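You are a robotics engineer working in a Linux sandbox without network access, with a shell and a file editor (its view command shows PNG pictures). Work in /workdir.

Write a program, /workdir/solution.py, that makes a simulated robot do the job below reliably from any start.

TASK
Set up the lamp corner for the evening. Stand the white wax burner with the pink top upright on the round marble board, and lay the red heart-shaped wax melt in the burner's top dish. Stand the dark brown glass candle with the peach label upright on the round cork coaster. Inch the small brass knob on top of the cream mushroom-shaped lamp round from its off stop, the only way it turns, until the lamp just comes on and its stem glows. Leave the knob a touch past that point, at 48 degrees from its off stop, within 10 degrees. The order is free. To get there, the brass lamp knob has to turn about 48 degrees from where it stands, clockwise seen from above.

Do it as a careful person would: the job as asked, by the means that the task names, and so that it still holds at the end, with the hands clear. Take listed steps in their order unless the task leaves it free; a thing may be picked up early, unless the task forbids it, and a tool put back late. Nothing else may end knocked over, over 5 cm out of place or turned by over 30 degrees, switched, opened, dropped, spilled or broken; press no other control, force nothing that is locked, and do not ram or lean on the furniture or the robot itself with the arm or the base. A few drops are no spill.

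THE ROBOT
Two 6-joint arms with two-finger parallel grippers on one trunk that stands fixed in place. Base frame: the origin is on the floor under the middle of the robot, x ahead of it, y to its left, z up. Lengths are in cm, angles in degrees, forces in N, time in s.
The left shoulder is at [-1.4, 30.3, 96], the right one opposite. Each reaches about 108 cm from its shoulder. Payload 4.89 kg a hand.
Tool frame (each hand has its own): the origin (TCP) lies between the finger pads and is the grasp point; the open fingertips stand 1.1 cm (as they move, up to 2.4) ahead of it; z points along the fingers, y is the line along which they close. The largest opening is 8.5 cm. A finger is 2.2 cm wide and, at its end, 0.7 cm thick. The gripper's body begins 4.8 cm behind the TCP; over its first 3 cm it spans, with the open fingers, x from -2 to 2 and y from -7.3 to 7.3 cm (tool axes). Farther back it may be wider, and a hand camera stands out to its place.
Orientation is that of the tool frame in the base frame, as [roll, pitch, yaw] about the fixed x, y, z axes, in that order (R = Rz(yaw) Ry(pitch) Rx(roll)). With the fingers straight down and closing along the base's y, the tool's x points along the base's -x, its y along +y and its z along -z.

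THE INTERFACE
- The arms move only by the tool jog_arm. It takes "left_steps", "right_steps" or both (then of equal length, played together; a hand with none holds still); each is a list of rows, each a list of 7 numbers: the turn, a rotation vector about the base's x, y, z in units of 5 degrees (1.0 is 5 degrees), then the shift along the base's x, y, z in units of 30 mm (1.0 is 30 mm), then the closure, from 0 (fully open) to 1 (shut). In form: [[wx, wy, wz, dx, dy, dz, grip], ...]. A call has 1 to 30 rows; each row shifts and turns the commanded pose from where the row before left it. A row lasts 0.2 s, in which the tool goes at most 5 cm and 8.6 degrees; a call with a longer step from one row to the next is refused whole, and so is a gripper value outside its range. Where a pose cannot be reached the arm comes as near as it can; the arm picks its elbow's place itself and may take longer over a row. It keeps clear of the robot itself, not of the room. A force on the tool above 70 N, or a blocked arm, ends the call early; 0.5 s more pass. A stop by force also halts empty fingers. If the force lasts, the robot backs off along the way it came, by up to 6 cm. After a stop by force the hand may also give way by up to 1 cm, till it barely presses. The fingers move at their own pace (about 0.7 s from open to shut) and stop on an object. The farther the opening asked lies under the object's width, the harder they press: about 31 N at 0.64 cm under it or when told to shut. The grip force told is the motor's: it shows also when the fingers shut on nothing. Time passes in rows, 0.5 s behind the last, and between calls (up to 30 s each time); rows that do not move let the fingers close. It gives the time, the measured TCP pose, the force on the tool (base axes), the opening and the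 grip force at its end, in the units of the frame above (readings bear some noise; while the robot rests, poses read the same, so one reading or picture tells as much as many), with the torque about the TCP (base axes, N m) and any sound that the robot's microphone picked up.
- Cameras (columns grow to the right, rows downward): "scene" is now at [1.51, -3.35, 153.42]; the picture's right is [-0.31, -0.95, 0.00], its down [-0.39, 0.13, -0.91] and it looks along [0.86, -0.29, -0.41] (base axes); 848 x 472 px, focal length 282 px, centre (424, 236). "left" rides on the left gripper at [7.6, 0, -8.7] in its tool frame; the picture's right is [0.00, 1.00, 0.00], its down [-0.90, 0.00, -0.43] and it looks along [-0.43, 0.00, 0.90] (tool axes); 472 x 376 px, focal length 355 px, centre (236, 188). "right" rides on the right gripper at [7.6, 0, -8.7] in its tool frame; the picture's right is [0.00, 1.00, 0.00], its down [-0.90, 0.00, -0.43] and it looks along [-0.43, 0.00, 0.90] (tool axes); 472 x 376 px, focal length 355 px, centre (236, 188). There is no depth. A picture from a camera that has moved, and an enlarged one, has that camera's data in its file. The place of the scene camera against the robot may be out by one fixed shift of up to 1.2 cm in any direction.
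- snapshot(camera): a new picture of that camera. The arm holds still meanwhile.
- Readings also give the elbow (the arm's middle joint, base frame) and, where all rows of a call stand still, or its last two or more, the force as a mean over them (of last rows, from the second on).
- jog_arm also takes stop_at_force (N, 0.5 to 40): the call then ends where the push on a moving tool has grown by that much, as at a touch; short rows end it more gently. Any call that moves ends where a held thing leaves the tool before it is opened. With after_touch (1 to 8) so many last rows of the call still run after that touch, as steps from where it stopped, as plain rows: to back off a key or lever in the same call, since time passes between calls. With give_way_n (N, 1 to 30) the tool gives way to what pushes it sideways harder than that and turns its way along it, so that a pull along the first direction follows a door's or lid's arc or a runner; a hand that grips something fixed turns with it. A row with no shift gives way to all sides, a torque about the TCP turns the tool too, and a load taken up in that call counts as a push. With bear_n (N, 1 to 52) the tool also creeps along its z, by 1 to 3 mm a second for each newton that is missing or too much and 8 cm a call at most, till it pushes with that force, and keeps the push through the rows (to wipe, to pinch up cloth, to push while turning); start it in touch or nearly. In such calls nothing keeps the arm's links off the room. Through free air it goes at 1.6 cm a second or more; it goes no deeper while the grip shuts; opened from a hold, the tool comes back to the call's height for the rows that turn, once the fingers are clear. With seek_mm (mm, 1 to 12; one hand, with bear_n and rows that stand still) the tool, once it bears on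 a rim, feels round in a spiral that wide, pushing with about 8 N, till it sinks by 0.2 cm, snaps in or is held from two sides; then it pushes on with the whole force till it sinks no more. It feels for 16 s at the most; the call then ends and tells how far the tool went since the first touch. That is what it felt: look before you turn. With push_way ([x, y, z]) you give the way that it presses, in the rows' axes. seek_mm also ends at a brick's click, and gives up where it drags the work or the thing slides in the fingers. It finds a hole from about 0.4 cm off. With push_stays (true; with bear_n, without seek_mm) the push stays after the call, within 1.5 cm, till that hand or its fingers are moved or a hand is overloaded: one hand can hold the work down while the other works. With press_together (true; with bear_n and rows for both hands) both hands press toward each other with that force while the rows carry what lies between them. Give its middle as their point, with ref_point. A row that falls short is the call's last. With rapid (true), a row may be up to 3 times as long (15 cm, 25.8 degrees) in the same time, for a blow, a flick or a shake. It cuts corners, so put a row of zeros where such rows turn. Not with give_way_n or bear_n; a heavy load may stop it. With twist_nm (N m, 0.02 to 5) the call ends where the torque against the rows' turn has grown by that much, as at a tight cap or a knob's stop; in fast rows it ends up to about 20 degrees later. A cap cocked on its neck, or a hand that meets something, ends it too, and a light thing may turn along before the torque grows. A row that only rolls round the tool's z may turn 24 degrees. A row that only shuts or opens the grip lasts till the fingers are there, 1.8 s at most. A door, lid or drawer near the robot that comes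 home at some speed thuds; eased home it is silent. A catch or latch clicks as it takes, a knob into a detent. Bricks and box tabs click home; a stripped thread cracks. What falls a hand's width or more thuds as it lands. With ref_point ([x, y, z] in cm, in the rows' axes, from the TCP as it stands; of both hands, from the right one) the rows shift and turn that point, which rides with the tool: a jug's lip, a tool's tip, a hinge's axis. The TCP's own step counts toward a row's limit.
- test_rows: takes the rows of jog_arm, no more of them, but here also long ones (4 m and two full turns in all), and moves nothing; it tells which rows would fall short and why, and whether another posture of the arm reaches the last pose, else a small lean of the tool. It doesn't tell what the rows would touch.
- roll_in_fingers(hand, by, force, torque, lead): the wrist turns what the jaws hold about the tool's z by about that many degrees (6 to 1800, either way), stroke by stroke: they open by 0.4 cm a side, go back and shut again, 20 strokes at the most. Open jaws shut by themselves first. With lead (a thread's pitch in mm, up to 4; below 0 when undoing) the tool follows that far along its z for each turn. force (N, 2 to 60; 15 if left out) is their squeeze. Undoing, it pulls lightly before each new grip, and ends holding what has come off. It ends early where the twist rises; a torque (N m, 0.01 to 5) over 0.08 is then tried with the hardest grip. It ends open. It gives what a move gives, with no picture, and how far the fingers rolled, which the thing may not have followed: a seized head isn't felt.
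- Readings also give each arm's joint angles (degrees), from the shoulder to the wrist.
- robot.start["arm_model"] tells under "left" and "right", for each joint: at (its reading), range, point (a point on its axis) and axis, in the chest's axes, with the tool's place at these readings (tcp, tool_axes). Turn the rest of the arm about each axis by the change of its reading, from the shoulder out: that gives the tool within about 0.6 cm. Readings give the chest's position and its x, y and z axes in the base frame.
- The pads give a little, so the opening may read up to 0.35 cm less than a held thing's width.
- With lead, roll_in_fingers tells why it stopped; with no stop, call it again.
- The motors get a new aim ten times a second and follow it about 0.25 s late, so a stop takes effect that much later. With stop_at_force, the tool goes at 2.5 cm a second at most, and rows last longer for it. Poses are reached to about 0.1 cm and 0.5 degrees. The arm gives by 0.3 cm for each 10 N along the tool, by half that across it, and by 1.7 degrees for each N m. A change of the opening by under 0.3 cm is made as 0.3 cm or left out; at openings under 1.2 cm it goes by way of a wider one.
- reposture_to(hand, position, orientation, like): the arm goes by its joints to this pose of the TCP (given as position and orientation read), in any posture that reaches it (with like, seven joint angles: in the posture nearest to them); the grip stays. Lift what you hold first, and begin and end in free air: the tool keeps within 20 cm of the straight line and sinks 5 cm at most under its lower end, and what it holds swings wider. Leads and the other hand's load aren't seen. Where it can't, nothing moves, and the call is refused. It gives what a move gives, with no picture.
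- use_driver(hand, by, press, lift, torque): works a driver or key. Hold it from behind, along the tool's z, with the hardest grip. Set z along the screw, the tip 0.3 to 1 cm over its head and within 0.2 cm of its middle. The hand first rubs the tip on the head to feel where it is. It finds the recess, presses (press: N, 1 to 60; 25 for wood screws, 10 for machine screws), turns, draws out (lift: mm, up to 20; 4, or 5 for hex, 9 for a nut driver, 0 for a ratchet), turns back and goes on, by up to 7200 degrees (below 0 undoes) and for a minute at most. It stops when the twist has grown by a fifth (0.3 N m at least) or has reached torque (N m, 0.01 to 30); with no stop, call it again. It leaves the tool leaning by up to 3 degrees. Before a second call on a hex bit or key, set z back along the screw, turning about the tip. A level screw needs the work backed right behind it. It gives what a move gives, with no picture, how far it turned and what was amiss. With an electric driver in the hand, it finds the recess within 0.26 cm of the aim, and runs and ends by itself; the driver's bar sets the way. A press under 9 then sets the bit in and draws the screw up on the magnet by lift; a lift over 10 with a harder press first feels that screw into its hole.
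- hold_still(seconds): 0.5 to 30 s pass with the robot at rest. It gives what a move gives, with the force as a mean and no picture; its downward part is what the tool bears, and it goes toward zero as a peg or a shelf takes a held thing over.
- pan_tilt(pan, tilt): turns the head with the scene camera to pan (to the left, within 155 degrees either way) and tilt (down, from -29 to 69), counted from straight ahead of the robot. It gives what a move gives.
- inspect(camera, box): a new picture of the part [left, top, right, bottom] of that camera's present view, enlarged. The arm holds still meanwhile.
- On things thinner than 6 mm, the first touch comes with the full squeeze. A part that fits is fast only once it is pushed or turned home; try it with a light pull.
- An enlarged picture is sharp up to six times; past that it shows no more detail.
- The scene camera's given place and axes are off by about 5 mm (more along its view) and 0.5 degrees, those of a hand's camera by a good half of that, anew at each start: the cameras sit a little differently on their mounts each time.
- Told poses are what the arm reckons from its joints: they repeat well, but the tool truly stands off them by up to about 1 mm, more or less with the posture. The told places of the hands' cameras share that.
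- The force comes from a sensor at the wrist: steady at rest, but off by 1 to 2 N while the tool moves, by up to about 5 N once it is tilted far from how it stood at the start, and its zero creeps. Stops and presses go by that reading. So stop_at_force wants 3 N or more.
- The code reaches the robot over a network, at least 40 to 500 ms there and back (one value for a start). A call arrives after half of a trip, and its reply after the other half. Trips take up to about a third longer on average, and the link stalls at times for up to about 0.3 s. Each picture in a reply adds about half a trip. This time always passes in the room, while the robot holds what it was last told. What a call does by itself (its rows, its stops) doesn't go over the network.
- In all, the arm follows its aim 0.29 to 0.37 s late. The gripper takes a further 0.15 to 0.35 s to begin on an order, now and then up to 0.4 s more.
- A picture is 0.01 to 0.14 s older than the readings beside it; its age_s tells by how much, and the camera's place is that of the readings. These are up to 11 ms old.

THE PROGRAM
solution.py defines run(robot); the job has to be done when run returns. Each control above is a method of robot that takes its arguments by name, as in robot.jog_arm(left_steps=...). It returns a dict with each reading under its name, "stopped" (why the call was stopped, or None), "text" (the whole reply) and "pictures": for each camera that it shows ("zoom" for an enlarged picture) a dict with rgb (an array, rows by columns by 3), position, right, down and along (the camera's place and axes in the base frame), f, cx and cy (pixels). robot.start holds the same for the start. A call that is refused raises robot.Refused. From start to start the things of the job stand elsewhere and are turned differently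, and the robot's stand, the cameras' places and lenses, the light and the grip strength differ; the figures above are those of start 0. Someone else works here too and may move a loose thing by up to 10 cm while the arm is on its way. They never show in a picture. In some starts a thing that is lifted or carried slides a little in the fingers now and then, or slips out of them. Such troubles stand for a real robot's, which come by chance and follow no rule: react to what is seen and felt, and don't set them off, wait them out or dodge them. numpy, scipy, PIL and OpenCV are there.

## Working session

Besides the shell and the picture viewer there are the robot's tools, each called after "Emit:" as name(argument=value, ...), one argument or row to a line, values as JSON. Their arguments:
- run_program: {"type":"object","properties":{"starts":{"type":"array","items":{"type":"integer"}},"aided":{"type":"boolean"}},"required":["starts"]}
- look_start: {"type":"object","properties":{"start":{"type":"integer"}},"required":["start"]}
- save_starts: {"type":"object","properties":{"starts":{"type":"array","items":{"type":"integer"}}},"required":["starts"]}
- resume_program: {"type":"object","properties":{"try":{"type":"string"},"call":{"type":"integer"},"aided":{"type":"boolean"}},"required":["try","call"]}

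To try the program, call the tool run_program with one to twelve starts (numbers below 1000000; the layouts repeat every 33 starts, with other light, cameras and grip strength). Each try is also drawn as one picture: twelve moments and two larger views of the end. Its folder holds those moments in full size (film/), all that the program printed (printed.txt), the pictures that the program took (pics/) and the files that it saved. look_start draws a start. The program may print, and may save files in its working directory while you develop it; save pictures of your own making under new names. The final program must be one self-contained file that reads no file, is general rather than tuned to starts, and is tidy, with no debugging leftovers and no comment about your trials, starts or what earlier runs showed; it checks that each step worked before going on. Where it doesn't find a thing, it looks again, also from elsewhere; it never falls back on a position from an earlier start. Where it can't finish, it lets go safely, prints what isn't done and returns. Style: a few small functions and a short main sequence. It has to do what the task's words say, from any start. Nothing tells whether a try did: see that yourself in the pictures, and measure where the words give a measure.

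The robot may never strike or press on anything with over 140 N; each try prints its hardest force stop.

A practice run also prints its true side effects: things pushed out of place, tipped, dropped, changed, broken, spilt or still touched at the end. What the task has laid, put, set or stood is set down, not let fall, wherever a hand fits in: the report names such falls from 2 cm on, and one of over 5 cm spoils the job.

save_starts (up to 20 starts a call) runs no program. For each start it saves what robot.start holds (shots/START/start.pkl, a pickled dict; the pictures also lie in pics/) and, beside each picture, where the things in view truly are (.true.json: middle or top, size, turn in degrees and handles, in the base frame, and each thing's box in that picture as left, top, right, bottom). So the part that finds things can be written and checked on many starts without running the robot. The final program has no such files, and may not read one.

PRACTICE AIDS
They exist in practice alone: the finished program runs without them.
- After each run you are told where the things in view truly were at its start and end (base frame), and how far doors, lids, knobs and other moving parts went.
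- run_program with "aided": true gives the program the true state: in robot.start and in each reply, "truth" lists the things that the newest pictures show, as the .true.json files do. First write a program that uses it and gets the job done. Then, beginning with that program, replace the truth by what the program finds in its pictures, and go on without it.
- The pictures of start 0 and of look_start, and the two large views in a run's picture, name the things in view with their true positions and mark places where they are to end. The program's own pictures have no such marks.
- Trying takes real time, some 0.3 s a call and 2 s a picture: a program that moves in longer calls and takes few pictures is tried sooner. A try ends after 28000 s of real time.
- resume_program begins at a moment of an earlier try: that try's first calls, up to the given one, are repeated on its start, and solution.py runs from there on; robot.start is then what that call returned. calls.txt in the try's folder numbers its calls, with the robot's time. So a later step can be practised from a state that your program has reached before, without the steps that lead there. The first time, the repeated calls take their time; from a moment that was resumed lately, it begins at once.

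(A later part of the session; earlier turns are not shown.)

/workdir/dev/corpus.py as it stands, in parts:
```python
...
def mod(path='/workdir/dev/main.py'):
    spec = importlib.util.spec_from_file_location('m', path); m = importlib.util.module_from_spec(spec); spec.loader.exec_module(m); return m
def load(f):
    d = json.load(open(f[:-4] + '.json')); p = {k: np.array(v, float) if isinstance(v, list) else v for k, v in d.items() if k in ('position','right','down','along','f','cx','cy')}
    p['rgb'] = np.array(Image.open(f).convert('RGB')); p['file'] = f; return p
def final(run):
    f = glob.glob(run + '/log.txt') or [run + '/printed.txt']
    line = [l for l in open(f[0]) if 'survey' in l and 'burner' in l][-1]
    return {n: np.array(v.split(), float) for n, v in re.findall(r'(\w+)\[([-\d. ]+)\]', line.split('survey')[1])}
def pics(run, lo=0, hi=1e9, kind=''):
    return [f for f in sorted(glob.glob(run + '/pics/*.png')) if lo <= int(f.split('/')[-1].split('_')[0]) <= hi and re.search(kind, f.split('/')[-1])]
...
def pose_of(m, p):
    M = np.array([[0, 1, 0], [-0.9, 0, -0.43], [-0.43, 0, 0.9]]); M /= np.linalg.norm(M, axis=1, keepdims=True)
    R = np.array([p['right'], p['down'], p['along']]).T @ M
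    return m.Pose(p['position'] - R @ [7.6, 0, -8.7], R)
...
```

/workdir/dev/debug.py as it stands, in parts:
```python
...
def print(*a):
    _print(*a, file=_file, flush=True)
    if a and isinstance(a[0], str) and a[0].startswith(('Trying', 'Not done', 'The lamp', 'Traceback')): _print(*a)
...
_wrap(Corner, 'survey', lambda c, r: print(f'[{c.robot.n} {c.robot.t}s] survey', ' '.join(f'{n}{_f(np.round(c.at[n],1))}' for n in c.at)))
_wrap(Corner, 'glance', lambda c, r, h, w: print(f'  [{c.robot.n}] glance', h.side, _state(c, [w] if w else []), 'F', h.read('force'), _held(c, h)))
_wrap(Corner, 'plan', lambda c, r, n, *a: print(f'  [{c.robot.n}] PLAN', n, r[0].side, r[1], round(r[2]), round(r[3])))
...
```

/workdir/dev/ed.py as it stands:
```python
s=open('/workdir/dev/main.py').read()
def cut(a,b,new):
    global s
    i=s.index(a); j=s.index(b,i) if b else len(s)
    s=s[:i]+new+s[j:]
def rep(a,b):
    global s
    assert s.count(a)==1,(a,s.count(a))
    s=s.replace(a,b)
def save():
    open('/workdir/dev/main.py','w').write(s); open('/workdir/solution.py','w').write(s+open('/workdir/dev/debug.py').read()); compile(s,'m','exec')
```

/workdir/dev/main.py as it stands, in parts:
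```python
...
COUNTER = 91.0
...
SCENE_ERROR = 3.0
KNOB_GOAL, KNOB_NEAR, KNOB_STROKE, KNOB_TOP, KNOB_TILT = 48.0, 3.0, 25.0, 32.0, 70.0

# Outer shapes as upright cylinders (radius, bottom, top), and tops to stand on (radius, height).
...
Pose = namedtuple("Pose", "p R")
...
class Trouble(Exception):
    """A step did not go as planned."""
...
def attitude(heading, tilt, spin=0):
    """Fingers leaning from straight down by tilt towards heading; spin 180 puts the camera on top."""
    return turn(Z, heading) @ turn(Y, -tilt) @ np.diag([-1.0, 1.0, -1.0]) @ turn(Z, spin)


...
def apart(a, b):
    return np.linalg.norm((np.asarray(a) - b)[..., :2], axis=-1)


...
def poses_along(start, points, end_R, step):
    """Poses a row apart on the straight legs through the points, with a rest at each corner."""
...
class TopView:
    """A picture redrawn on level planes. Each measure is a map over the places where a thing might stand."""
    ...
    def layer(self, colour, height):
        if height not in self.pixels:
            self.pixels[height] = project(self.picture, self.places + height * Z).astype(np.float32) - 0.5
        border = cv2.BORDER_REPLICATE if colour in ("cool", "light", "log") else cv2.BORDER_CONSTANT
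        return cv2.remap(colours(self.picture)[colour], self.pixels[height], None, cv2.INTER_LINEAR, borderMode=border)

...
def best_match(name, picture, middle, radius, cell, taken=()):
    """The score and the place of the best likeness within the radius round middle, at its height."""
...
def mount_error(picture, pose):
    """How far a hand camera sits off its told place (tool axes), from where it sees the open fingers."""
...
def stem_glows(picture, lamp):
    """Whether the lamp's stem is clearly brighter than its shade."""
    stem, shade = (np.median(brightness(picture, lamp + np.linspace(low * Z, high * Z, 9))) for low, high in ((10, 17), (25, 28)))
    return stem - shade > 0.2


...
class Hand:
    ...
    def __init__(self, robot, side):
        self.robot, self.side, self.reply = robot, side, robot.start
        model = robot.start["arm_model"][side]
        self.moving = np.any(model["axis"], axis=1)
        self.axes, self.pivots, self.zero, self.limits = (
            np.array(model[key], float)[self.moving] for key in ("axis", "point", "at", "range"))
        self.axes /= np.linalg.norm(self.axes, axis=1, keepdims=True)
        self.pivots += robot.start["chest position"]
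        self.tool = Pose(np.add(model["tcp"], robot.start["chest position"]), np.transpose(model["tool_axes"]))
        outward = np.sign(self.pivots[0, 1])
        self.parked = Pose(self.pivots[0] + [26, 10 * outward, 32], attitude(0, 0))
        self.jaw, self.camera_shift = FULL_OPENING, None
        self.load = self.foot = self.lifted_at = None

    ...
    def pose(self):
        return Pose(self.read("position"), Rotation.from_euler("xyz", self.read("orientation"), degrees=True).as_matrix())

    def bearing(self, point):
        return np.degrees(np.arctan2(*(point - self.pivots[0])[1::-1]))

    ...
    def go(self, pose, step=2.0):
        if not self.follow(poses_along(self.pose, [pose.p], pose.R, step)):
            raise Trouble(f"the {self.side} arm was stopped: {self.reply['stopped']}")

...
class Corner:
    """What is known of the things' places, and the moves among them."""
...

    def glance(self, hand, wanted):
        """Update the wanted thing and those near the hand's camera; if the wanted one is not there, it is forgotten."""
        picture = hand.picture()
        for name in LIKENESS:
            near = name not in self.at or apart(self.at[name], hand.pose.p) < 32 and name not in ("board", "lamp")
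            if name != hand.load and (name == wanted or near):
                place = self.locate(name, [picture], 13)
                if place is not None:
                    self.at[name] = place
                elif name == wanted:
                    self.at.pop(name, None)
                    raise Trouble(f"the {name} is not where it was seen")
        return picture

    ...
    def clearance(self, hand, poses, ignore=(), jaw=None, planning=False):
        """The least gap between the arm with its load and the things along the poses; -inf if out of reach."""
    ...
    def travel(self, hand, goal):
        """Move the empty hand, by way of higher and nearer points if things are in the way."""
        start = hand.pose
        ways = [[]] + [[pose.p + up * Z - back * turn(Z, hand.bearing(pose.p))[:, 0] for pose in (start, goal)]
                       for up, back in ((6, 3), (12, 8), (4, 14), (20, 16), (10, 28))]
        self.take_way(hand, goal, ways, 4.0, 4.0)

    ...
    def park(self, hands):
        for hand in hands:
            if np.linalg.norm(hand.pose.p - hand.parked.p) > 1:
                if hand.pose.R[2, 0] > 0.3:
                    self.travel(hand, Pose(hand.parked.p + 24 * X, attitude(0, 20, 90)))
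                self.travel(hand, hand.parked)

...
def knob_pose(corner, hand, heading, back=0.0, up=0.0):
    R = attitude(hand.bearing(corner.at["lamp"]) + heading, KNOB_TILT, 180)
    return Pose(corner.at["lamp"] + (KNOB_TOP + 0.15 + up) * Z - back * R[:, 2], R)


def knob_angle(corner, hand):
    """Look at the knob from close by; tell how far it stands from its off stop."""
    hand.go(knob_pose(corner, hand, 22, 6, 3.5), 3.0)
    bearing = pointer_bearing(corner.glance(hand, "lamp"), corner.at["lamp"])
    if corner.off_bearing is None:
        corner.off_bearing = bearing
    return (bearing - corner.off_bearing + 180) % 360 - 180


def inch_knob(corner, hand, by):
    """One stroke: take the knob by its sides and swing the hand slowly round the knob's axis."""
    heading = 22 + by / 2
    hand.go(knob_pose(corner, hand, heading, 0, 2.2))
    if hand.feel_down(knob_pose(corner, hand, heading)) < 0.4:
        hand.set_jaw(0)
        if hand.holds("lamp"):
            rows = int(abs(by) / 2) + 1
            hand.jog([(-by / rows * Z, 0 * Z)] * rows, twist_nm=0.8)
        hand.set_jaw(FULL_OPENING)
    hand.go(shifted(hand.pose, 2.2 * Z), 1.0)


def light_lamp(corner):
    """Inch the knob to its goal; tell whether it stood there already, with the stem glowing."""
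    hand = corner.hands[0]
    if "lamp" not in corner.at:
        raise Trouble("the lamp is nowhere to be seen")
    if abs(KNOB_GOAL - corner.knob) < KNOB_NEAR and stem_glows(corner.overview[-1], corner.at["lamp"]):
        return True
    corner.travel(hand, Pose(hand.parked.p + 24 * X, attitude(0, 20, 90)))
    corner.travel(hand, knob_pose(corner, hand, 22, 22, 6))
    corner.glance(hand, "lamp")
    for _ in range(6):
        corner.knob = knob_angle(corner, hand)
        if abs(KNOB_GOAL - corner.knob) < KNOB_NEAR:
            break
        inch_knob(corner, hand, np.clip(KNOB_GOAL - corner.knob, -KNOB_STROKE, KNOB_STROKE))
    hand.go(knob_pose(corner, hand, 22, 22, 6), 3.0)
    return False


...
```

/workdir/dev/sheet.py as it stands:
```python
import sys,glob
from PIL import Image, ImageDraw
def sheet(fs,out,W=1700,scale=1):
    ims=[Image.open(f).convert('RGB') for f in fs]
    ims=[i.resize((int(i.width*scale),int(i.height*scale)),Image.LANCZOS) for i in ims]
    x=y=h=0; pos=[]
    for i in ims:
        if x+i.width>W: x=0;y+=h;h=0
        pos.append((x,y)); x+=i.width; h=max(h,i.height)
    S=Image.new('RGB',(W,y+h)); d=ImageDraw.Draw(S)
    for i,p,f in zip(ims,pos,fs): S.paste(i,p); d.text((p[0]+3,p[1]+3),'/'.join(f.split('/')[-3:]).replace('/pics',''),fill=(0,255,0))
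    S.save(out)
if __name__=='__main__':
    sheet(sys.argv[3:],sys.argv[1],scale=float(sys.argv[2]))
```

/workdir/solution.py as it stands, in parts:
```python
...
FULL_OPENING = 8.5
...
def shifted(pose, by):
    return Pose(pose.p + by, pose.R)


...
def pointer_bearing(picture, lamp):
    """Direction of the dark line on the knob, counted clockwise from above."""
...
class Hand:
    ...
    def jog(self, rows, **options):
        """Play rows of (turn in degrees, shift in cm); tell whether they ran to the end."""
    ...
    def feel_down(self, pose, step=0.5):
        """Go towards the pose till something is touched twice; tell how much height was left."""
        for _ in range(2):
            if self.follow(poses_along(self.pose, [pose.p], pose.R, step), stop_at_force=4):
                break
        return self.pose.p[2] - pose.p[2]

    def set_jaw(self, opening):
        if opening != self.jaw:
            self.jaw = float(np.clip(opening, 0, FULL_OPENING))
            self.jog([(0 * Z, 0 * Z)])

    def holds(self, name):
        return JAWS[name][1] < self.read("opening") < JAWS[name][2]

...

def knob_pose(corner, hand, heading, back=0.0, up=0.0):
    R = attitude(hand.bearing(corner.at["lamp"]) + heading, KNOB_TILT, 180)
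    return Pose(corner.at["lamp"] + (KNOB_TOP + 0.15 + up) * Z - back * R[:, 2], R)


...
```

```bash
cd /workdir && ls runs/014_start890486/pics | grep -E "(right|left).png" | tr '\n' ' '; tail -25 runs/014_start890486/log.txt | cut -c1-150; ls runs/014_start890486/film
```

```text
000_left.png 000_right.png 011_right.png 019_right.png 021_right.png 024_right.png 026_right.png 033_right.png 042_right.png 050_right.png 052_right.png 061_right.png 063_right.png 066_right.png 068_right.png 075_right.png 083_right.png 092_right.png 094_right.png 102_left.png 106_right.png 110_left.png 112_left.png 128_left.png 136_left.png 144_left.png 146_left.png 156_right.png 158_right.png 167_right.png 176_right.png 190_right.png 192_right.png 199_right.png 201_right.png 208_left.png 210_left.png   [130] glance right lamp [ 98.95 -37.25  91.  ] F [1.6 0.9 0.5] 
  [132] glance right lamp [ 99.05 -37.25  91.  ] F [2.1 0.6 0.2] 
  knob 0.0
  [134] feel_down left 0.05 F [1.7 1.1 0.4]
  [135] shut 5.75 29.8 F [2.  0.  0.5]
  [140] glance right lamp [ 99.05 -37.2   91.  ] F [2.5 1.4 0.2] 
  knob 25.4
  [142] feel_down left -0.02 F [1.8 1.2 1.4]
  [143] shut 5.64 29.2 F [2.8 0.4 1.1]
  [148] glance right lamp [ 99.05 -37.2   91.  ] F [2.6 1.1 0.8] 
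  knob 45.9
[155 291.3s] survey board[ 73.1 -37.6  91. ] pot[ 77.  -44.9  92.6] mug[86.9 27.2 91. ] burner[ 69.2 -33.5  92.6] coaster[79.3 14.5 91. ] candle[79.4 
[159 291.3s] survey board[ 73.1 -37.6  91. ] pot[ 77.  -44.9  92.6] mug[86.9 27.2 91. ] burner[ 69.2 -33.5  92.6] coaster[79.3 14.5 91. ] candle[79.4 
  [161] glance right board [ 73.1  -37.65  91.  ] F [0.  1.  0.7] 
  [163] glance right burner [ 69.2 -33.5  92.6] F [1.1 0.7 1.3] 
[168 311.4s] survey board[ 73.1 -37.6  91. ] pot[ 76.7 -44.8  92.6] mug[86.9 27.2 91. ] burner[ 69.2 -33.5  92.6] coaster[79.3 14.5 91. ] candle[79.4 
  [170] glance right burner [ 69.2 -33.5  92.6] F [0.3 0.5 0.7] 
  [172] glance right melt [ 69.35 -33.55 101.  ] F [0.4 1.1 0.5] 
[177 325.7s] survey board[ 73.1 -37.6  91. ] pot[ 77.  -45.   92.6] mug[86.9 27.2 91. ] burner[ 69.2 -33.5  92.6] coaster[79.3 14.5 91. ] candle[79.4 
  [179] glance left coaster [79.25 14.55 91.  ] F [-0.2  0.4  0.1] 
  [181] glance left candle [79.35 14.6  91.6 ] F [-0.5  0.  -0.6] 
[186 341.9s] survey board[ 73.1 -37.6  91. ] pot[ 77.  -45.   92.6] mug[86.9 27.2 91. ] burner[ 69.2 -33.5  92.6] coaster[79.3 14.6 91. ] candle[79.4 
[190 341.9s] survey board[ 73.1 -37.6  91. ] pot[ 77.  -45.   92.6] mug[86.9 27.2 91. ] burner[ 69.2 -33.5  92.6] coaster[79.3 14.6 91. ] candle[79.4 
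The lamp corner is set up.
cpu 77
00_0s.png
01_22s.png
02_53s.png
03_78s.png
04_100s.png
05_131s.png
06_157s.png
07_196s.png
08_230s.png
09_276s.png
10_312s.png
11_348s.png
```

```bash
cd /workdir && P=runs/014_start890486/pics; python3 dev/sheet.py my/z.png 0.9 $P/066_right.png $P/075_right.png $P/094_right.png $P/201_right.png
```

```text
(no output)
```

View /workdir/my/z.png

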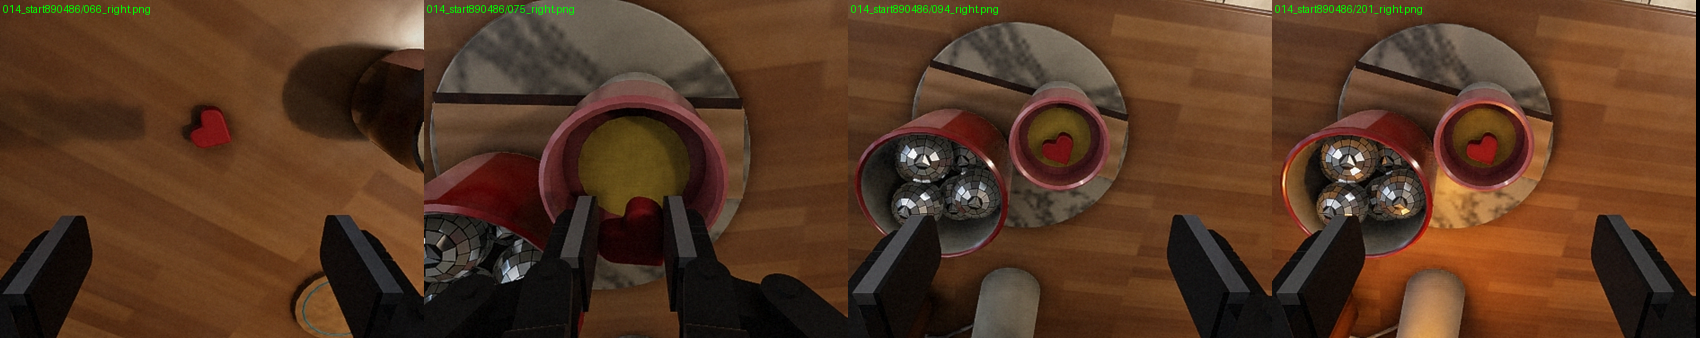

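```bash
cd /workdir && cat dev/corpus.py && python3 - <<'E'
import sys; sys.path.insert(0,'dev')
from corpus import *
import numpy as np
E
```

```text
import sys, glob, json, re, numpy as np, importlib.util
from PIL import Image
def mod(path='/workdir/dev/main.py'):
    spec = importlib.util.spec_from_file_location('m', path); m = importlib.util.module_from_spec(spec); spec.loader.exec_module(m); return m
def load(f):
    d = json.load(open(f[:-4] + '.json')); p = {k: np.array(v, float) if isinstance(v, list) else v for k, v in d.items() if k in ('position','right','down','along','f','cx','cy')}
    p['rgb'] = np.array(Image.open(f).convert('RGB')); p['file'] = f; return p
def final(run):
    f = glob.glob(run + '/log.txt') or [run + '/printed.txt']
    line = [l for l in open(f[0]) if 'survey' in l and 'burner' in l][-1]
    return {n: np.array(v.split(), float) for n, v in re.findall(r'(\w+)\[([-\d. ]+)\]', line.split('survey')[1])}
def pics(run, lo=0, hi=1e9, kind=''):
    return [f for f in sorted(glob.glob(run + '/pics/*.png')) if lo <= int(f.split('/')[-1].split('_')[0]) <= hi and re.search(kind, f.split('/')[-1])]
def starts(run):
    f = (glob.glob(run + '/log.txt') or [run + '/printed.txt'])[0]; at = {}
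    for l in open(f):
        g = re.search(r'glance \w+ (\w+) \[([-\d. ]+)\]', l)
        if g: at.setdefault(g[1], np.array(g[2].split(), float))
    return at
def pose_of(m, p):
    M = np.array([[0, 1, 0], [-0.9, 0, -0.43], [-0.43, 0, 0.9]]); M /= np.linalg.norm(M, axis=1, keepdims=True)
    R = np.array([p['right'], p['down'], p['along']]).T @ M
    return m.Pose(p['position'] - R @ [7.6, 0, -8.7], R)
def labelled(m, run):
    """(picture, {name: place}, held, lit) for the regular runs of the first draft"""
    a, b = starts(run), final(run); k = -1; shift = {}
    for f in pics(run, 1):
        kind = f.split('_')[-1][:-4]
        if kind == 'scene': continue
        p = load(f)
        if kind != 'zoom':
            k += 1; pose = pose_of(m, p)
            if kind not in shift: shift[kind] = m.mount_error(p, pose)
            p['position'] = p['position'] + pose.R @ shift[kind]
        at, held = dict(b), None
        for n, kk in (('burner', 3), ('melt', 10), ('candle', 17)):
            if k < kk: at[n] = a[n]
            if k == kk and kind != 'zoom': held = n; at.pop(n)
        yield p, at, held, k >= 23, kind, k
```

```bash
cd /workdir && cat > my/dish.py <<'E'
import sys; sys.path.insert(0,'dev')
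from corpus import *
import numpy as np, cv2
m=mod()
tiles=[]
for run in sorted(glob.glob('runs/01[234]_start*')):
    at=final(run)
    b=at['burner']; top=b+8.4*m.Z
    fs=pics(run,1,kind='right')
    shift=m.mount_error(load(fs[0]),pose_of(m,load(fs[0])))
    out=[]
    for f in fs[::-1]:
        p=load(f); pose=pose_of(m,p); p['position']=p['position']+pose.R@shift
        if m.apart(pose.p,b)<6 and 115<pose.p[2]<123 and abs(pose.p[2]-120)<1.5:
            s,pl=m.best_match('melt',p,top,3.0,0.2)
            v=m.TopView(p,top,5,0.06)
            t=np.dstack([v.layer(c,0.6) for c in ('red','rosy','yellow')])
            tiles.append((t*255).astype(np.uint8))
            out.append(f'{s:.2f} off {m.apart(pl,top):.2f}'); break
    print(run[5:],out)
while len(tiles)%8: tiles.append(0*tiles[0])
Image.fromarray(np.vstack([np.hstack(tiles[i:i+8]) for i in range(0,len(tiles),8)])).save('my/z.png')
E
python3 my/dish.py
```

```text
012_start127592 ['0.89 off 0.14']
012_start309214 ['0.93 off 0.14']
012_start510759 ['0.88 off 0.14']
012_start706563 ['0.89 off 0.14']
012_start833071 ['0.80 off 0.14']
012_start835104 ['0.89 off 0.14']
012_start867612 ['0.93 off 0.32']
012_start942957 ['0.92 off 0.14']
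013_start232667 ['0.90 off 0.14']
013_start238342 ['0.89 off 0.14']
013_start521575 ['0.91 off 0.32']
013_start522160 ['0.89 off 0.14']
013_start536522 ['0.92 off 0.32']
013_start582131 ['0.87 off 0.14']
013_start638289 ['0.93 off 0.32']
013_start668164 ['0.89 off 0.14']
013_start877741 ['0.86 off 0.14']
013_start957606 ['0.89 off 0.14']
013_start959546 ['0.88 off 0.14']
013_start969146 ['0.91 off 0.14']
014_start131050 ['0.87 off 0.14']
014_start134790 ['0.90 off 0.14']
014_start186323 ['0.90 off 0.14']
014_start234315 ['0.93 off 0.32']
014_start361056 ['0.92 off 0.14']
014_start515908 ['0.88 off 0.32']
014_start547441 ['0.91 off 0.14']
014_start586544 ['0.89 off 0.14']
014_start696903 ['0.92 off 0.14']
014_start714093 ['0.88 off 0.14']
014_start890486 ['0.56 off 0.14']
014_start902286 ['0.65 off 0.14']
```

View /workdir/my/z.png

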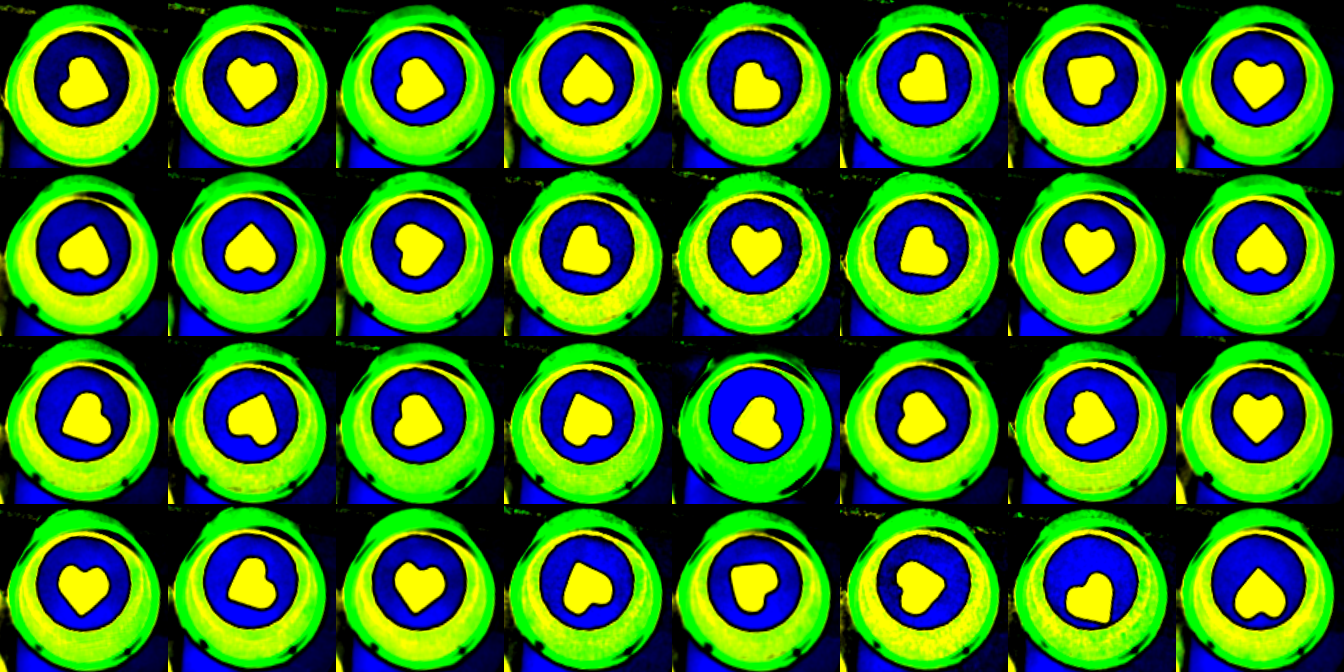

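```bash
cd /workdir/dev && python3 - <<'E'
from ed import *
cut('''def light_lamp(corner):''','''STEPS = ''','''def face_lamp(corner, hand):
    """Turn the hand camera-up and bring it before the knob, searching along the wall for the lamp if need be."""
    corner.travel(hand, hand.turning)
    for y in (-40, -20, 0):
        if "lamp" not in corner.at:
            corner.travel(hand, Pose(np.array([68, y, COUNTER + KNOB_TOP + 8]), attitude(0, KNOB_TILT, 180)))
            corner.glance(hand)
    if "lamp" not in corner.at:
        raise Trouble("the lamp is nowhere to be seen")
    corner.travel(hand, knob_pose(corner, hand, KNOB_HEADING, 22, 6))
    corner.glance(hand, "lamp")


def light_lamp(corner):
    """Inch the knob to its goal; tell whether it stood there already, with the stem glowing."""
    hand = corner.hands[0]
    if abs(KNOB_GOAL - corner.knob) < KNOB_NEAR and "lamp" in corner.at:
        if stem_glows(corner.overview[-1], corner.at["lamp"]):
            return True
    face_lamp(corner, hand)
    for _ in range(6):
        corner.knob = knob_angle(corner, hand)
        if abs(KNOB_GOAL - corner.knob) < KNOB_NEAR:
            break
        inch_knob(corner, hand, np.clip(KNOB_GOAL - corner.knob, -KNOB_STROKE, KNOB_STROKE))
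    hand.go(knob_pose(corner, hand, KNOB_HEADING, 22, 6), 3.0)
    return False


''')
rep('''KNOB_GOAL, KNOB_NEAR, KNOB_STROKE, KNOB_TOP, KNOB_TILT = 48.0, 3.0, 25.0, 32.0, 70.0
''','''# The knob's goal, how near is near enough and the longest stroke; its height, and the hand's tilt and heading at it.
KNOB_GOAL, KNOB_NEAR, KNOB_STROKE = 48.0, 3.0, 25.0
KNOB_TOP, KNOB_TILT, KNOB_HEADING = 32.0, 70.0, 22.0
''')
rep('hand.go(knob_pose(corner, hand, 22, 6, 3.5), 3.0)','hand.go(knob_pose(corner, hand, KNOB_HEADING, 6, 3.5), 3.0)')
rep('heading = 22 + by / 2','heading = KNOB_HEADING + by / 2')
rep('''        self.jaw, self.camera_shift =''','''        self.turning = Pose(self.parked.p + 24 * X, attitude(0, 20, 90))
        self.jaw, self.camera_shift =''')
rep('self.travel(hand, Pose(hand.parked.p + 24 * X, attitude(0, 20, 90)))','self.travel(hand, hand.turning)')
rep('def glance(self, hand, wanted):','def glance(self, hand, wanted=None):')
save()
E
sed -i 's/lambda c, r, h, w: print/lambda c, r, h, w=None: print/' debug.py
cat main.py debug.py > ../solution.py
cat >> ../solution.py <<'E'

_loc = Corner.locate
def _blind(self, name, pictures, radius=None):
    if radius is None and name in BLIND: return None
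    return _loc(self, name, pictures, radius)
Corner.locate = _blind
BLIND = ('lamp', 'melt', 'coaster', 'candle', 'burner')
E
```

```text
(no output)
```

Emit:
run_program(
  starts=[4,14,9],
)

```text
start 4: the program ran to its end; ended at 520 s after 252 calls; force stops 0; side effects: none; picture: runs/015_start4/film.png
truly, at the start (base frame, cm): wax burner middle [97.0, 0.4, 96.3], turned 167.0 degrees; marble board top [78.2, -37.5, 92.6], turned 180.0 degrees; wax melt middle [87.9, -17.9, 91.6], turned 75.0 degrees; wax burner dish top [97.0, 0.4, 99.4], turned 167.0 degrees; jar candle middle [71.8, 14.3, 94.6], turned -21.0 degrees; cork coaster middle [80.7, -5.9, 91.3], turned 141.0 degrees
truly, at the end (base frame, cm): wax burner middle [74.0, -33.2, 97.9], turned 137.0 degrees; marble board top [78.2, -37.5, 92.6], turned 180.0 degrees; wax melt middle [74.2, -33.3, 101.6], turned 81.0 degrees; wax burner dish top [74.0, -33.2, 101.0], turned 137.0 degrees; jar candle middle [80.8, -5.8, 95.2], turned -35.0 degrees; cork coaster middle [80.7, -5.9, 91.3], turned 141.0 degrees; brass lamp knob middle [104.3, -37.2, 122.2], turned to 0.0 degrees (shut 0.0, open 90.0)
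truly, parts that move: brass lamp knob turns from 0 (shut) to 90 (open) degrees: 0 at the start, 0 to 0 on the way, 0 at the end; speaker play button slides from 0 (shut) to 3 (open) mm: -0 at the start, -0 to -0 on the way, -0 at the end; volume down button slides from 0 (shut) to 3 (open) mm: -0 at the start, -0 to -0 on the way, -0 at the end; pod lid turns from 0 (shut) to 95 (open) degrees: -0 at the start, -0 to -0 on the way, -0 at the end; long coffee button slides from 0 (shut) to 3 (open) mm: -0 at the start, -0 to -0 on the way, -0 at the end; volume up button slides from 0 (shut) to 3 (open) mm: -0 at the start, -0 to -0 on the way, -0 at the end; top baking drawer slides from 0 (shut) to 390 (open) mm: 0 at the start, 0 to 0 on the way, 0 at the end
Trying again: the candle is not where it was seen
Trying again: the right arm has no clear way
Trying again: the right arm has no clear way
Trying again: the right arm has no clear way
Trying again: the right arm has no clear way
Trying again: the right arm has no clear way
Trying again: the right arm has no clear way
Trying again: the right arm has no clear way
Trying again: the right arm has no clear way
Trying again: the right arm has no clear way
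Trying again: the right arm has no clear way
Trying again: the right arm has no clear way
Trying again: the right arm has no clear way
Not done: the lamp lit, with its knob at 48 degrees

start 14: the program ran to its end; ended at 406 s after 246 calls; force stops 0; side effects: none; picture: runs/015_start14/film.png
truly, at the start (base frame, cm): wax burner middle [82.1, -12.5, 96.3], turned 49.0 degrees; marble board top [73.2, -37.5, 92.6], turned 180.0 degrees; wax melt middle [70.2, -4.5, 91.6], turned -178.0 degrees; wax burner dish top [82.1, -12.5, 99.4], turned 49.0 degrees; jar candle middle [62.0, 5.3, 94.6], turned -146.0 degrees; cork coaster middle [79.1, 14.8, 91.3], turned 128.0 degrees; brass lamp knob middle [99.3, -37.2, 122.2], turned to 0.0 degrees (shut 0.0, open 90.0)
truly, at the end (base frame, cm): wax burner middle [69.5, -33.2, 97.9], turned 38.0 degrees; marble board top [73.2, -37.5, 92.6], turned 180.0 degrees; wax melt middle [69.7, -33.0, 101.6], turned 144.0 degrees; wax burner dish top [69.5, -33.2, 101.0], turned 38.0 degrees; jar candle middle [79.2, 14.8, 95.2], turned -132.0 degrees; cork coaster middle [79.1, 14.8, 91.3], turned 128.0 degrees; brass lamp knob middle [99.3, -37.2, 122.2], turned to 0.0 degrees (shut 0.0, open 90.0)
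truly, parts that move: brass lamp knob turns from 0 (shut) to 90 (open) degrees: 0 at the start, 0 to 0 on the way, 0 at the end; speaker play button slides from 0 (shut) to 3 (open) mm: -0 at the start, -0 to -0 on the way, -0 at the end; volume down button slides from 0 (shut) to 3 (open) mm: -0 at the start, -0 to -0 on the way, -0 at the end; pod lid turns from 0 (shut) to 95 (open) degrees: -0 at the start, -0 to -0 on the way, -0 at the end; top baking drawer slides from 0 (shut) to 390 (open) mm: 0 at the start, 0 to 0 on the way, 0 at the end; volume up button slides from 0 (shut) to 3 (open) mm: -0 at the start, -0 to -0 on the way, -0 at the end
Trying again: the candle has been moved
Trying again: the right arm has no clear way
Trying again: the right arm has no clear way
Trying again: the right arm has no clear way
Trying again: the right arm has no clear way
Trying again: the right arm has no clear way
Trying again: the right arm has no clear way
Trying again: the right arm has no clear way
Trying again: the right arm has no clear way
Trying again: the right arm has no clear way
Trying again: the right arm has no clear way
Trying again: the right arm has no clear way
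Trying again: the right arm has no clear way
Not done: the lamp lit, with its knob at 48 degrees

start 9: the program ran to its end; ended at 399 s after 232 calls; force stops 0; side effects: none; picture: runs/015_start9/film.png
truly, at the start (base frame, cm): wax burner middle [74.7, -11.8, 96.3], turned -157.0 degrees; marble board top [78.2, -42.5, 92.6], turned 180.0 degrees; wax melt middle [74.2, -2.1, 91.6], turned -22.0 degrees; wax burner dish top [74.7, -11.8, 99.4], turned -157.0 degrees; jar candle middle [65.1, 3.8, 94.6], turned 17.0 degrees; cork coaster middle [97.2, 4.2, 91.3], turned -39.0 degrees
truly, at the end (base frame, cm): wax burner middle [74.3, -38.2, 97.9], turned -177.0 degrees; marble board top [78.2, -42.5, 92.6], turned 180.0 degrees; wax melt middle [74.1, -38.5, 101.6], turned -35.0 degrees; wax burner dish top [74.3, -38.2, 101.0], turned -177.0 degrees; jar candle middle [97.2, 4.1, 95.2], turned 27.0 degrees; cork coaster middle [97.2, 4.2, 91.3], turned -39.0 degrees; brass lamp knob middle [104.3, -42.2, 122.2], turned to 0.0 degrees (shut 0.0, open 90.0)
truly, parts that move: brass lamp knob turns from 0 (shut) to 90 (open) degrees: 0 at the start, 0 to 0 on the way, 0 at the end; speaker play button slides from 0 (shut) to 3 (open) mm: -0 at the start, -0 to -0 on the way, -0 at the end; volume down button slides from 0 (shut) to 3 (open) mm: -0 at the start, -0 to -0 on the way, -0 at the end; volume up button slides from 0 (shut) to 3 (open) mm: -0 at the start, -0 to -0 on the way, -0 at the end; pod lid turns from 0 (shut) to 95 (open) degrees: -0 at the start, -0 to -0 on the way, -0 at the end
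Trying again: the right arm has no clear way
Trying again: the right arm has no clear way
Trying again: the right arm has no clear way
Trying again: the right arm has no clear way
Trying again: the right arm has no clear way
Trying again: the right arm has no clear way
Trying again: the right arm has no clear way
Trying again: the right arm has no clear way
Trying again: the right arm has no clear way
Trying again: the right arm has no clear way
Trying again: the right arm has no clear way
Trying again: the right arm has no clear way
Not done: the lamp lit, with its knob at 48 degrees
```

```bash
cd /workdir && for s in 4 14; do cat runs/015_start$s/log.txt | cut -c1-170 | grep -n -m1 -B4 -A4 "Trying"; done; ls shots | head -3; cat > my/reach.py <<'E'
import sys,pickle; sys.path.insert(0,'dev')
from corpus import *
m=mod()
class R:
    start=pickle.load(open(glob.glob('shots/*/start.pkl')[0],'rb'))
    def pan_tilt(s,**k): pass
c=m.Corner(R()); h=c.hands[0]
for y in (-45,-30,-15,0):
  for x in (62,68,74):
    row=[]
    for head in (0,22,35):
      for tilt in (50,70):
        p=np.array([x,y,131.]); goal=m.Pose(p,m.attitude(h.bearing(p)+head,tilt,180))
        poses=m.poses_along(h.parked,[h.turning.p],h.turning.R,4)+m.poses_along(h.turning,[goal.p],goal.R,4)
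        row.append(round(c.clearance(h,poses),1))
    print(x,y,row)
E
python3 my/reach.py
```

```text
36-  [94] glance right coaster [80.75 -5.9  91.  ] F [ 0.3  0.4 -0.1] 
37-  [97] glance left candle [71.8  14.15 91.  ] F [-0.6  0.1  0.6] 
38-  [97] PLAN candle right Grip(tilt=10, side=0) 40 26
39-  [100] glance right candle [71.85 14.35 91.  ] F [0.6 0.  0.6] 
40:Trying again: the candle is not where it was seen
41-[110 229.6s] survey board[ 78.2 -37.4  91. ] pot[ 81.7 -44.7  92.6] mug[92.7 27.9 91. ] melt[ 74.1 -33.1 101. ] coaster[80.6 -6.  91. ] burner[ 74.1 -33.1  92.6]
42-  [112] glance right coaster [80.75 -5.85 91.  ] F [-0.3 -0.2  0.2] 
43-  [114] glance right  F [0.5 0.9 0.7] 
44-  [116] glance right candle [69.6   5.25 91.  ] F [-0.3 -0.7  0.8] 
34-  [89] glance right candle [62.05  5.35 91.  ] F [-0.5 -0.7  0. ] 
35-  [89] PLAN candle left Grip(tilt=0, side=0) -33 -20
36-  [92] glance left candle [62.1  5.3 91. ] F [-0.6  0.3 -0.2] 
37-  [94] glance left candle [63.75  0.4  91.  ] F [ 0.1 -0.3  0.1] 
38:Trying again: the candle has been moved
39-[102 164.8s] survey board[ 73.3 -37.4  91. ] pot[ 76.8 -44.7  92.6] mug[87.8 27.9 91. ] burner[ 69.6 -33.1  92.6] candle[63.8  0.4 91. ] melt[ 69.7 -33.2 101. ] coaster[7
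40-  [104] glance left coaster [79.25 14.85 91.  ] F [-0.1  0.3 -0.8] 
41-  [107] glance right candle [63.7  0.4 91. ] F [ 0.3 -1.2  0.2] 
42-  [107] PLAN candle left Grip(tilt=0, side=0) -36 -20
0
1
10
62 -45 [np.float64(38.1), np.float64(32.2), np.float64(38.1), np.float64(33.2), np.float64(38.1), np.float64(35.4)]
68 -45 [np.float64(38.1), np.float64(32.1), np.float64(38.1), np.float64(32.9), np.float64(38.1), np.float64(34.4)]
74 -45 [np.float64(38.1), -inf, np.float64(38.1), np.float64(32.7), np.float64(38.1), np.float64(33.9)]
62 -30 [np.float64(38.1), np.float64(32.2), np.float64(38.1), np.float64(33.1), np.float64(38.1), np.float64(35.2)]
68 -30 [np.float64(38.1), np.float64(32.1), np.float64(38.1), np.float64(32.8), np.float64(38.1), np.float64(34.3)]
74 -30 [np.float64(38.1), -inf, np.float64(38.1), np.float64(32.7), np.float64(38.1), np.float64(33.8)]
62 -15 [np.float64(38.1), np.float64(32.1), np.float64(38.1), np.float64(32.9), np.float64(38.1), np.float64(34.4)]
68 -15 [np.float64(38.1), -inf, np.float64(38.1), np.float64(32.7), np.float64(38.1), np.float64(33.9)]
74 -15 [np.float64(38.1), -inf, np.float64(38.1), np.float64(32.6), np.float64(38.1), np.float64(33.6)]
62 0 [np.float64(38.1), -inf, np.float64(38.1), np.float64(32.7), np.float64(38.1), np.float64(33.8)]
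68 0 [np.float64(38.1), -inf, np.float64(38.1), np.float64(32.6), np.float64(38.1), np.float64(33.5)]
74 0 [np.float64(38.1), -inf, np.float64(38.1), np.float64(32.5), np.float64(38.1), np.float64(33.3)]
```

```bash
cd /workdir/dev && python3 - <<'E'
from ed import *
cut('''def knob_pose(corner, hand''','''STEPS = ''','''def knob_pose(hand, lamp, back=0.0, up=0.0, swing=0.0):
    """The hand at the knob from the side, camera on top; or behind, above or swung round from there."""
    R = attitude(hand.bearing(lamp) + KNOB_HEADING + swing, KNOB_TILT, 180)
    return Pose(lamp + (KNOB_TOP + 0.15 + up) * Z - back * R[:, 2], R)


def face_lamp(corner, hand):
    """Bring the hand before the knob, searching along the wall for the lamp if need be."""
    corner.travel(hand, hand.turning)
    for y in (-45, -20, 5):
        if "lamp" not in corner.at:
            corner.travel(hand, knob_pose(hand, np.array([100, y, COUNTER]), back=30, up=4))
            corner.glance(hand)
    if "lamp" not in corner.at:
        raise Trouble("the lamp is nowhere to be seen")
    corner.travel(hand, knob_pose(hand, corner.at["lamp"], back=22, up=6))
    corner.glance(hand, "lamp")


def knob_angle(corner, hand):
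    """Look at the knob from close by; tell how far it stands from its off stop."""
    hand.go(knob_pose(hand, corner.at["lamp"], back=6, up=3.5), 3.0)
    bearing = pointer_bearing(corner.glance(hand, "lamp"), corner.at["lamp"])
    if corner.off_bearing is None:
        corner.off_bearing = bearing
    return (bearing - corner.off_bearing + 180) % 360 - 180


def inch_knob(hand, lamp, by):
    """One stroke: take the knob by its sides and swing the hand slowly round the knob's axis."""
    hand.go(knob_pose(hand, lamp, up=2.2, swing=by / 2))
    if hand.feel_down(knob_pose(hand, lamp, swing=by / 2)) < 0.4:
        hand.set_jaw(0)
        if hand.holds("lamp"):
            rows = int(abs(by) / 2) + 1
            hand.jog([(-by / rows * Z, 0 * Z)] * rows, twist_nm=0.8)
        hand.set_jaw(FULL_OPENING)
    hand.go(shifted(hand.pose, 2.2 * Z), 1.0)


def light_lamp(corner):
    """Inch the knob to its goal; tell whether it stood there already, with the stem glowing."""
    hand, lamp = corner.hands[0], corner.at.get("lamp")
    if abs(KNOB_GOAL - corner.knob) < KNOB_NEAR and lamp is not None and stem_glows(corner.overview[-1], lamp):
        return True
    face_lamp(corner, hand)
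    for _ in range(6):
        corner.knob = knob_angle(corner, hand)
        if abs(KNOB_GOAL - corner.knob) < KNOB_NEAR:
            break
        inch_knob(hand, corner.at["lamp"], np.clip(KNOB_GOAL - corner.knob, -KNOB_STROKE, KNOB_STROKE))
    hand.go(knob_pose(hand, corner.at["lamp"], back=22, up=6), 3.0)
    return False


''')
save()
E
cd .. && cat > my/reach.py <<'E'
import sys,pickle; sys.path.insert(0,'dev')
from corpus import *
m=mod()
class R:
    start=pickle.load(open(glob.glob('shots/*/start.pkl')[0],'rb'))
    def pan_tilt(s,**k): pass
c=m.Corner(R()); h=c.hands[0]
for lamp in ([99,-47,91],[104,-37,91],[99,-37,91]):
  c.at['lamp']=np.array(lamp,float)
  prev=h.turning; poses=m.poses_along(h.parked,[h.turning.p],h.turning.R,4)
  for y in (-45,-20,5):
    g=m.knob_pose(h,np.array([100,y,91.]),back=30,up=4); poses+=m.poses_along(prev,[g.p],g.R,4); prev=g
    print(y,g.p.round(1),round(c.clearance(h,poses),1), round(c.clearance(h,poses+m.poses_along(prev,[h.turning.p],h.turning.R,4)),1))
E
python3 my/reach.py
cat > dev/blind.py <<'E'

_loc = Corner.locate
def _blind(self, name, pictures, radius=None):
    if radius is None and name in BLIND: return None
    return _loc(self, name, pictures, radius)
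Corner.locate = _blind
BLIND = ('lamp', 'board')
E
cat dev/blind.py >> solution.py
```

```text
-45 [ 73.5 -54.7 137.4] 20.9 20.9
-20 [ 77.  -36.2 137.4] 17.7 17.7
5 [ 81.3 -16.1 137.4] 17.7 17.7
-45 [ 73.5 -54.7 137.4] 26.1 26.1
-20 [ 77.  -36.2 137.4] 19.6 19.6
5 [ 81.3 -16.1 137.4] 18.8 18.8
-45 [ 73.5 -54.7 137.4] 23.2 23.2
-20 [ 77.  -36.2 137.4] 17.3 17.3
5 [ 81.3 -16.1 137.4] 16.4 16.4
```

Emit:
run_program(
  starts=[15,13],
)

```text
start 15: the program ran to its end; ended at 546 s after 321 calls; force stops 0; side effects: none; picture: runs/016_start15/film.png
truly, at the start (base frame, cm): wax burner middle [89.1, -21.7, 96.3], turned 146.0 degrees; marble board top [73.2, -47.5, 92.6], turned -180.0 degrees; wax melt middle [63.5, -14.9, 91.6], turned 113.0 degrees; wax burner dish top [89.1, -21.7, 99.4], turned 146.0 degrees; jar candle middle [79.9, 1.8, 94.6], turned 143.0 degrees; cork coaster middle [96.9, -3.7, 91.3], turned 18.0 degrees; brass lamp knob middle [99.3, -47.2, 122.2], turned to 0.0 degrees (shut 0.0, open 90.0)
truly, at the end (base frame, cm): wax burner middle [69.5, -43.2, 97.9], turned 133.0 degrees; marble board top [73.2, -47.5, 92.6], turned -180.0 degrees; wax melt middle [69.6, -43.1, 101.6], turned 87.0 degrees; wax burner dish top [69.5, -43.2, 101.0], turned 133.0 degrees; jar candle middle [97.1, -3.6, 95.2], turned 136.0 degrees; cork coaster middle [96.9, -3.7, 91.3], turned 18.0 degrees; brass lamp knob middle [99.3, -47.2, 122.2], turned to 47.4 degrees (shut 0.0, open 90.0)
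truly, parts that move: brass lamp knob turns from 0 (shut) to 90 (open) degrees: 0 at the start, 0 to 47.5 on the way, 47.4 at the end; speaker play button slides from 0 (shut) to 3 (open) mm: -0 at the start, -0 to -0 on the way, -0 at the end; volume up button slides from 0 (shut) to 3 (open) mm: -0 at the start, -0 to -0 on the way, -0 at the end; pod lid turns from 0 (shut) to 95 (open) degrees: -0 at the start, -0 to -0 on the way, -0 at the end; top baking drawer slides from 0 (shut) to 390 (open) mm: 0 at the start, 0 to 0 on the way, 0 at the end; volume down button slides from 0 (shut) to 3 (open) mm: -0 at the start, -0 to -0 on the way, -0 at the end
Not done: the lamp lit, with its knob at 48 degrees

start 13: the program ran to its end; ended at 627 s after 331 calls; force stops 0; side effects: none; picture: runs/016_start13/film.png
truly, at the start (base frame, cm): wax burner middle [90.8, -3.7, 96.3], turned 22.0 degrees; marble board top [78.2, -42.5, 92.6], turned 180.0 degrees; wax melt middle [65.7, -15.8, 91.6], turned -90.0 degrees; wax burner dish top [90.8, -3.7, 99.4], turned 22.0 degrees; jar candle middle [66.5, 10.9, 94.6], turned 38.0 degrees; cork coaster middle [76.4, -3.4, 91.3], turned 7.0 degrees; brass lamp knob middle [104.3, -42.2, 122.2], turned to 0.0 degrees (shut 0.0, open 90.0)
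truly, at the end (base frame, cm): wax burner middle [74.5, -38.2, 97.9], turned 3.0 degrees; marble board top [78.2, -42.5, 92.6], turned 180.0 degrees; wax melt middle [74.4, -38.0, 101.6], turned -96.0 degrees; wax burner dish top [74.5, -38.2, 101.0], turned 3.0 degrees; jar candle middle [76.5, -3.3, 95.2], turned 25.0 degrees; cork coaster middle [76.4, -3.4, 91.3], turned 7.0 degrees; brass lamp knob middle [104.3, -42.2, 122.2], turned to 49.6 degrees (shut 0.0, open 90.0)
truly, parts that move: brass lamp knob turns from 0 (shut) to 90 (open) degrees: 0 at the start, 0 to 49.6 on the way, 49.6 at the end; speaker play button slides from 0 (shut) to 3 (open) mm: -0 at the start, -0 to -0 on the way, -0 at the end; volume down button slides from 0 (shut) to 3 (open) mm: -0 at the start, -0 to -0 on the way, -0 at the end; volume up button slides from 0 (shut) to 3 (open) mm: -0 at the start, -0 to -0 on the way, -0 at the end; pod lid turns from 0 (shut) to 95 (open) degrees: -0 at the start, -0 to -0 on the way, -0 at the end; top baking drawer slides from 0 (shut) to 390 (open) mm: 0 at the start, 0 to 0 on the way, 0 at the end
Not done: the lamp lit, with its knob at 48 degrees
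```

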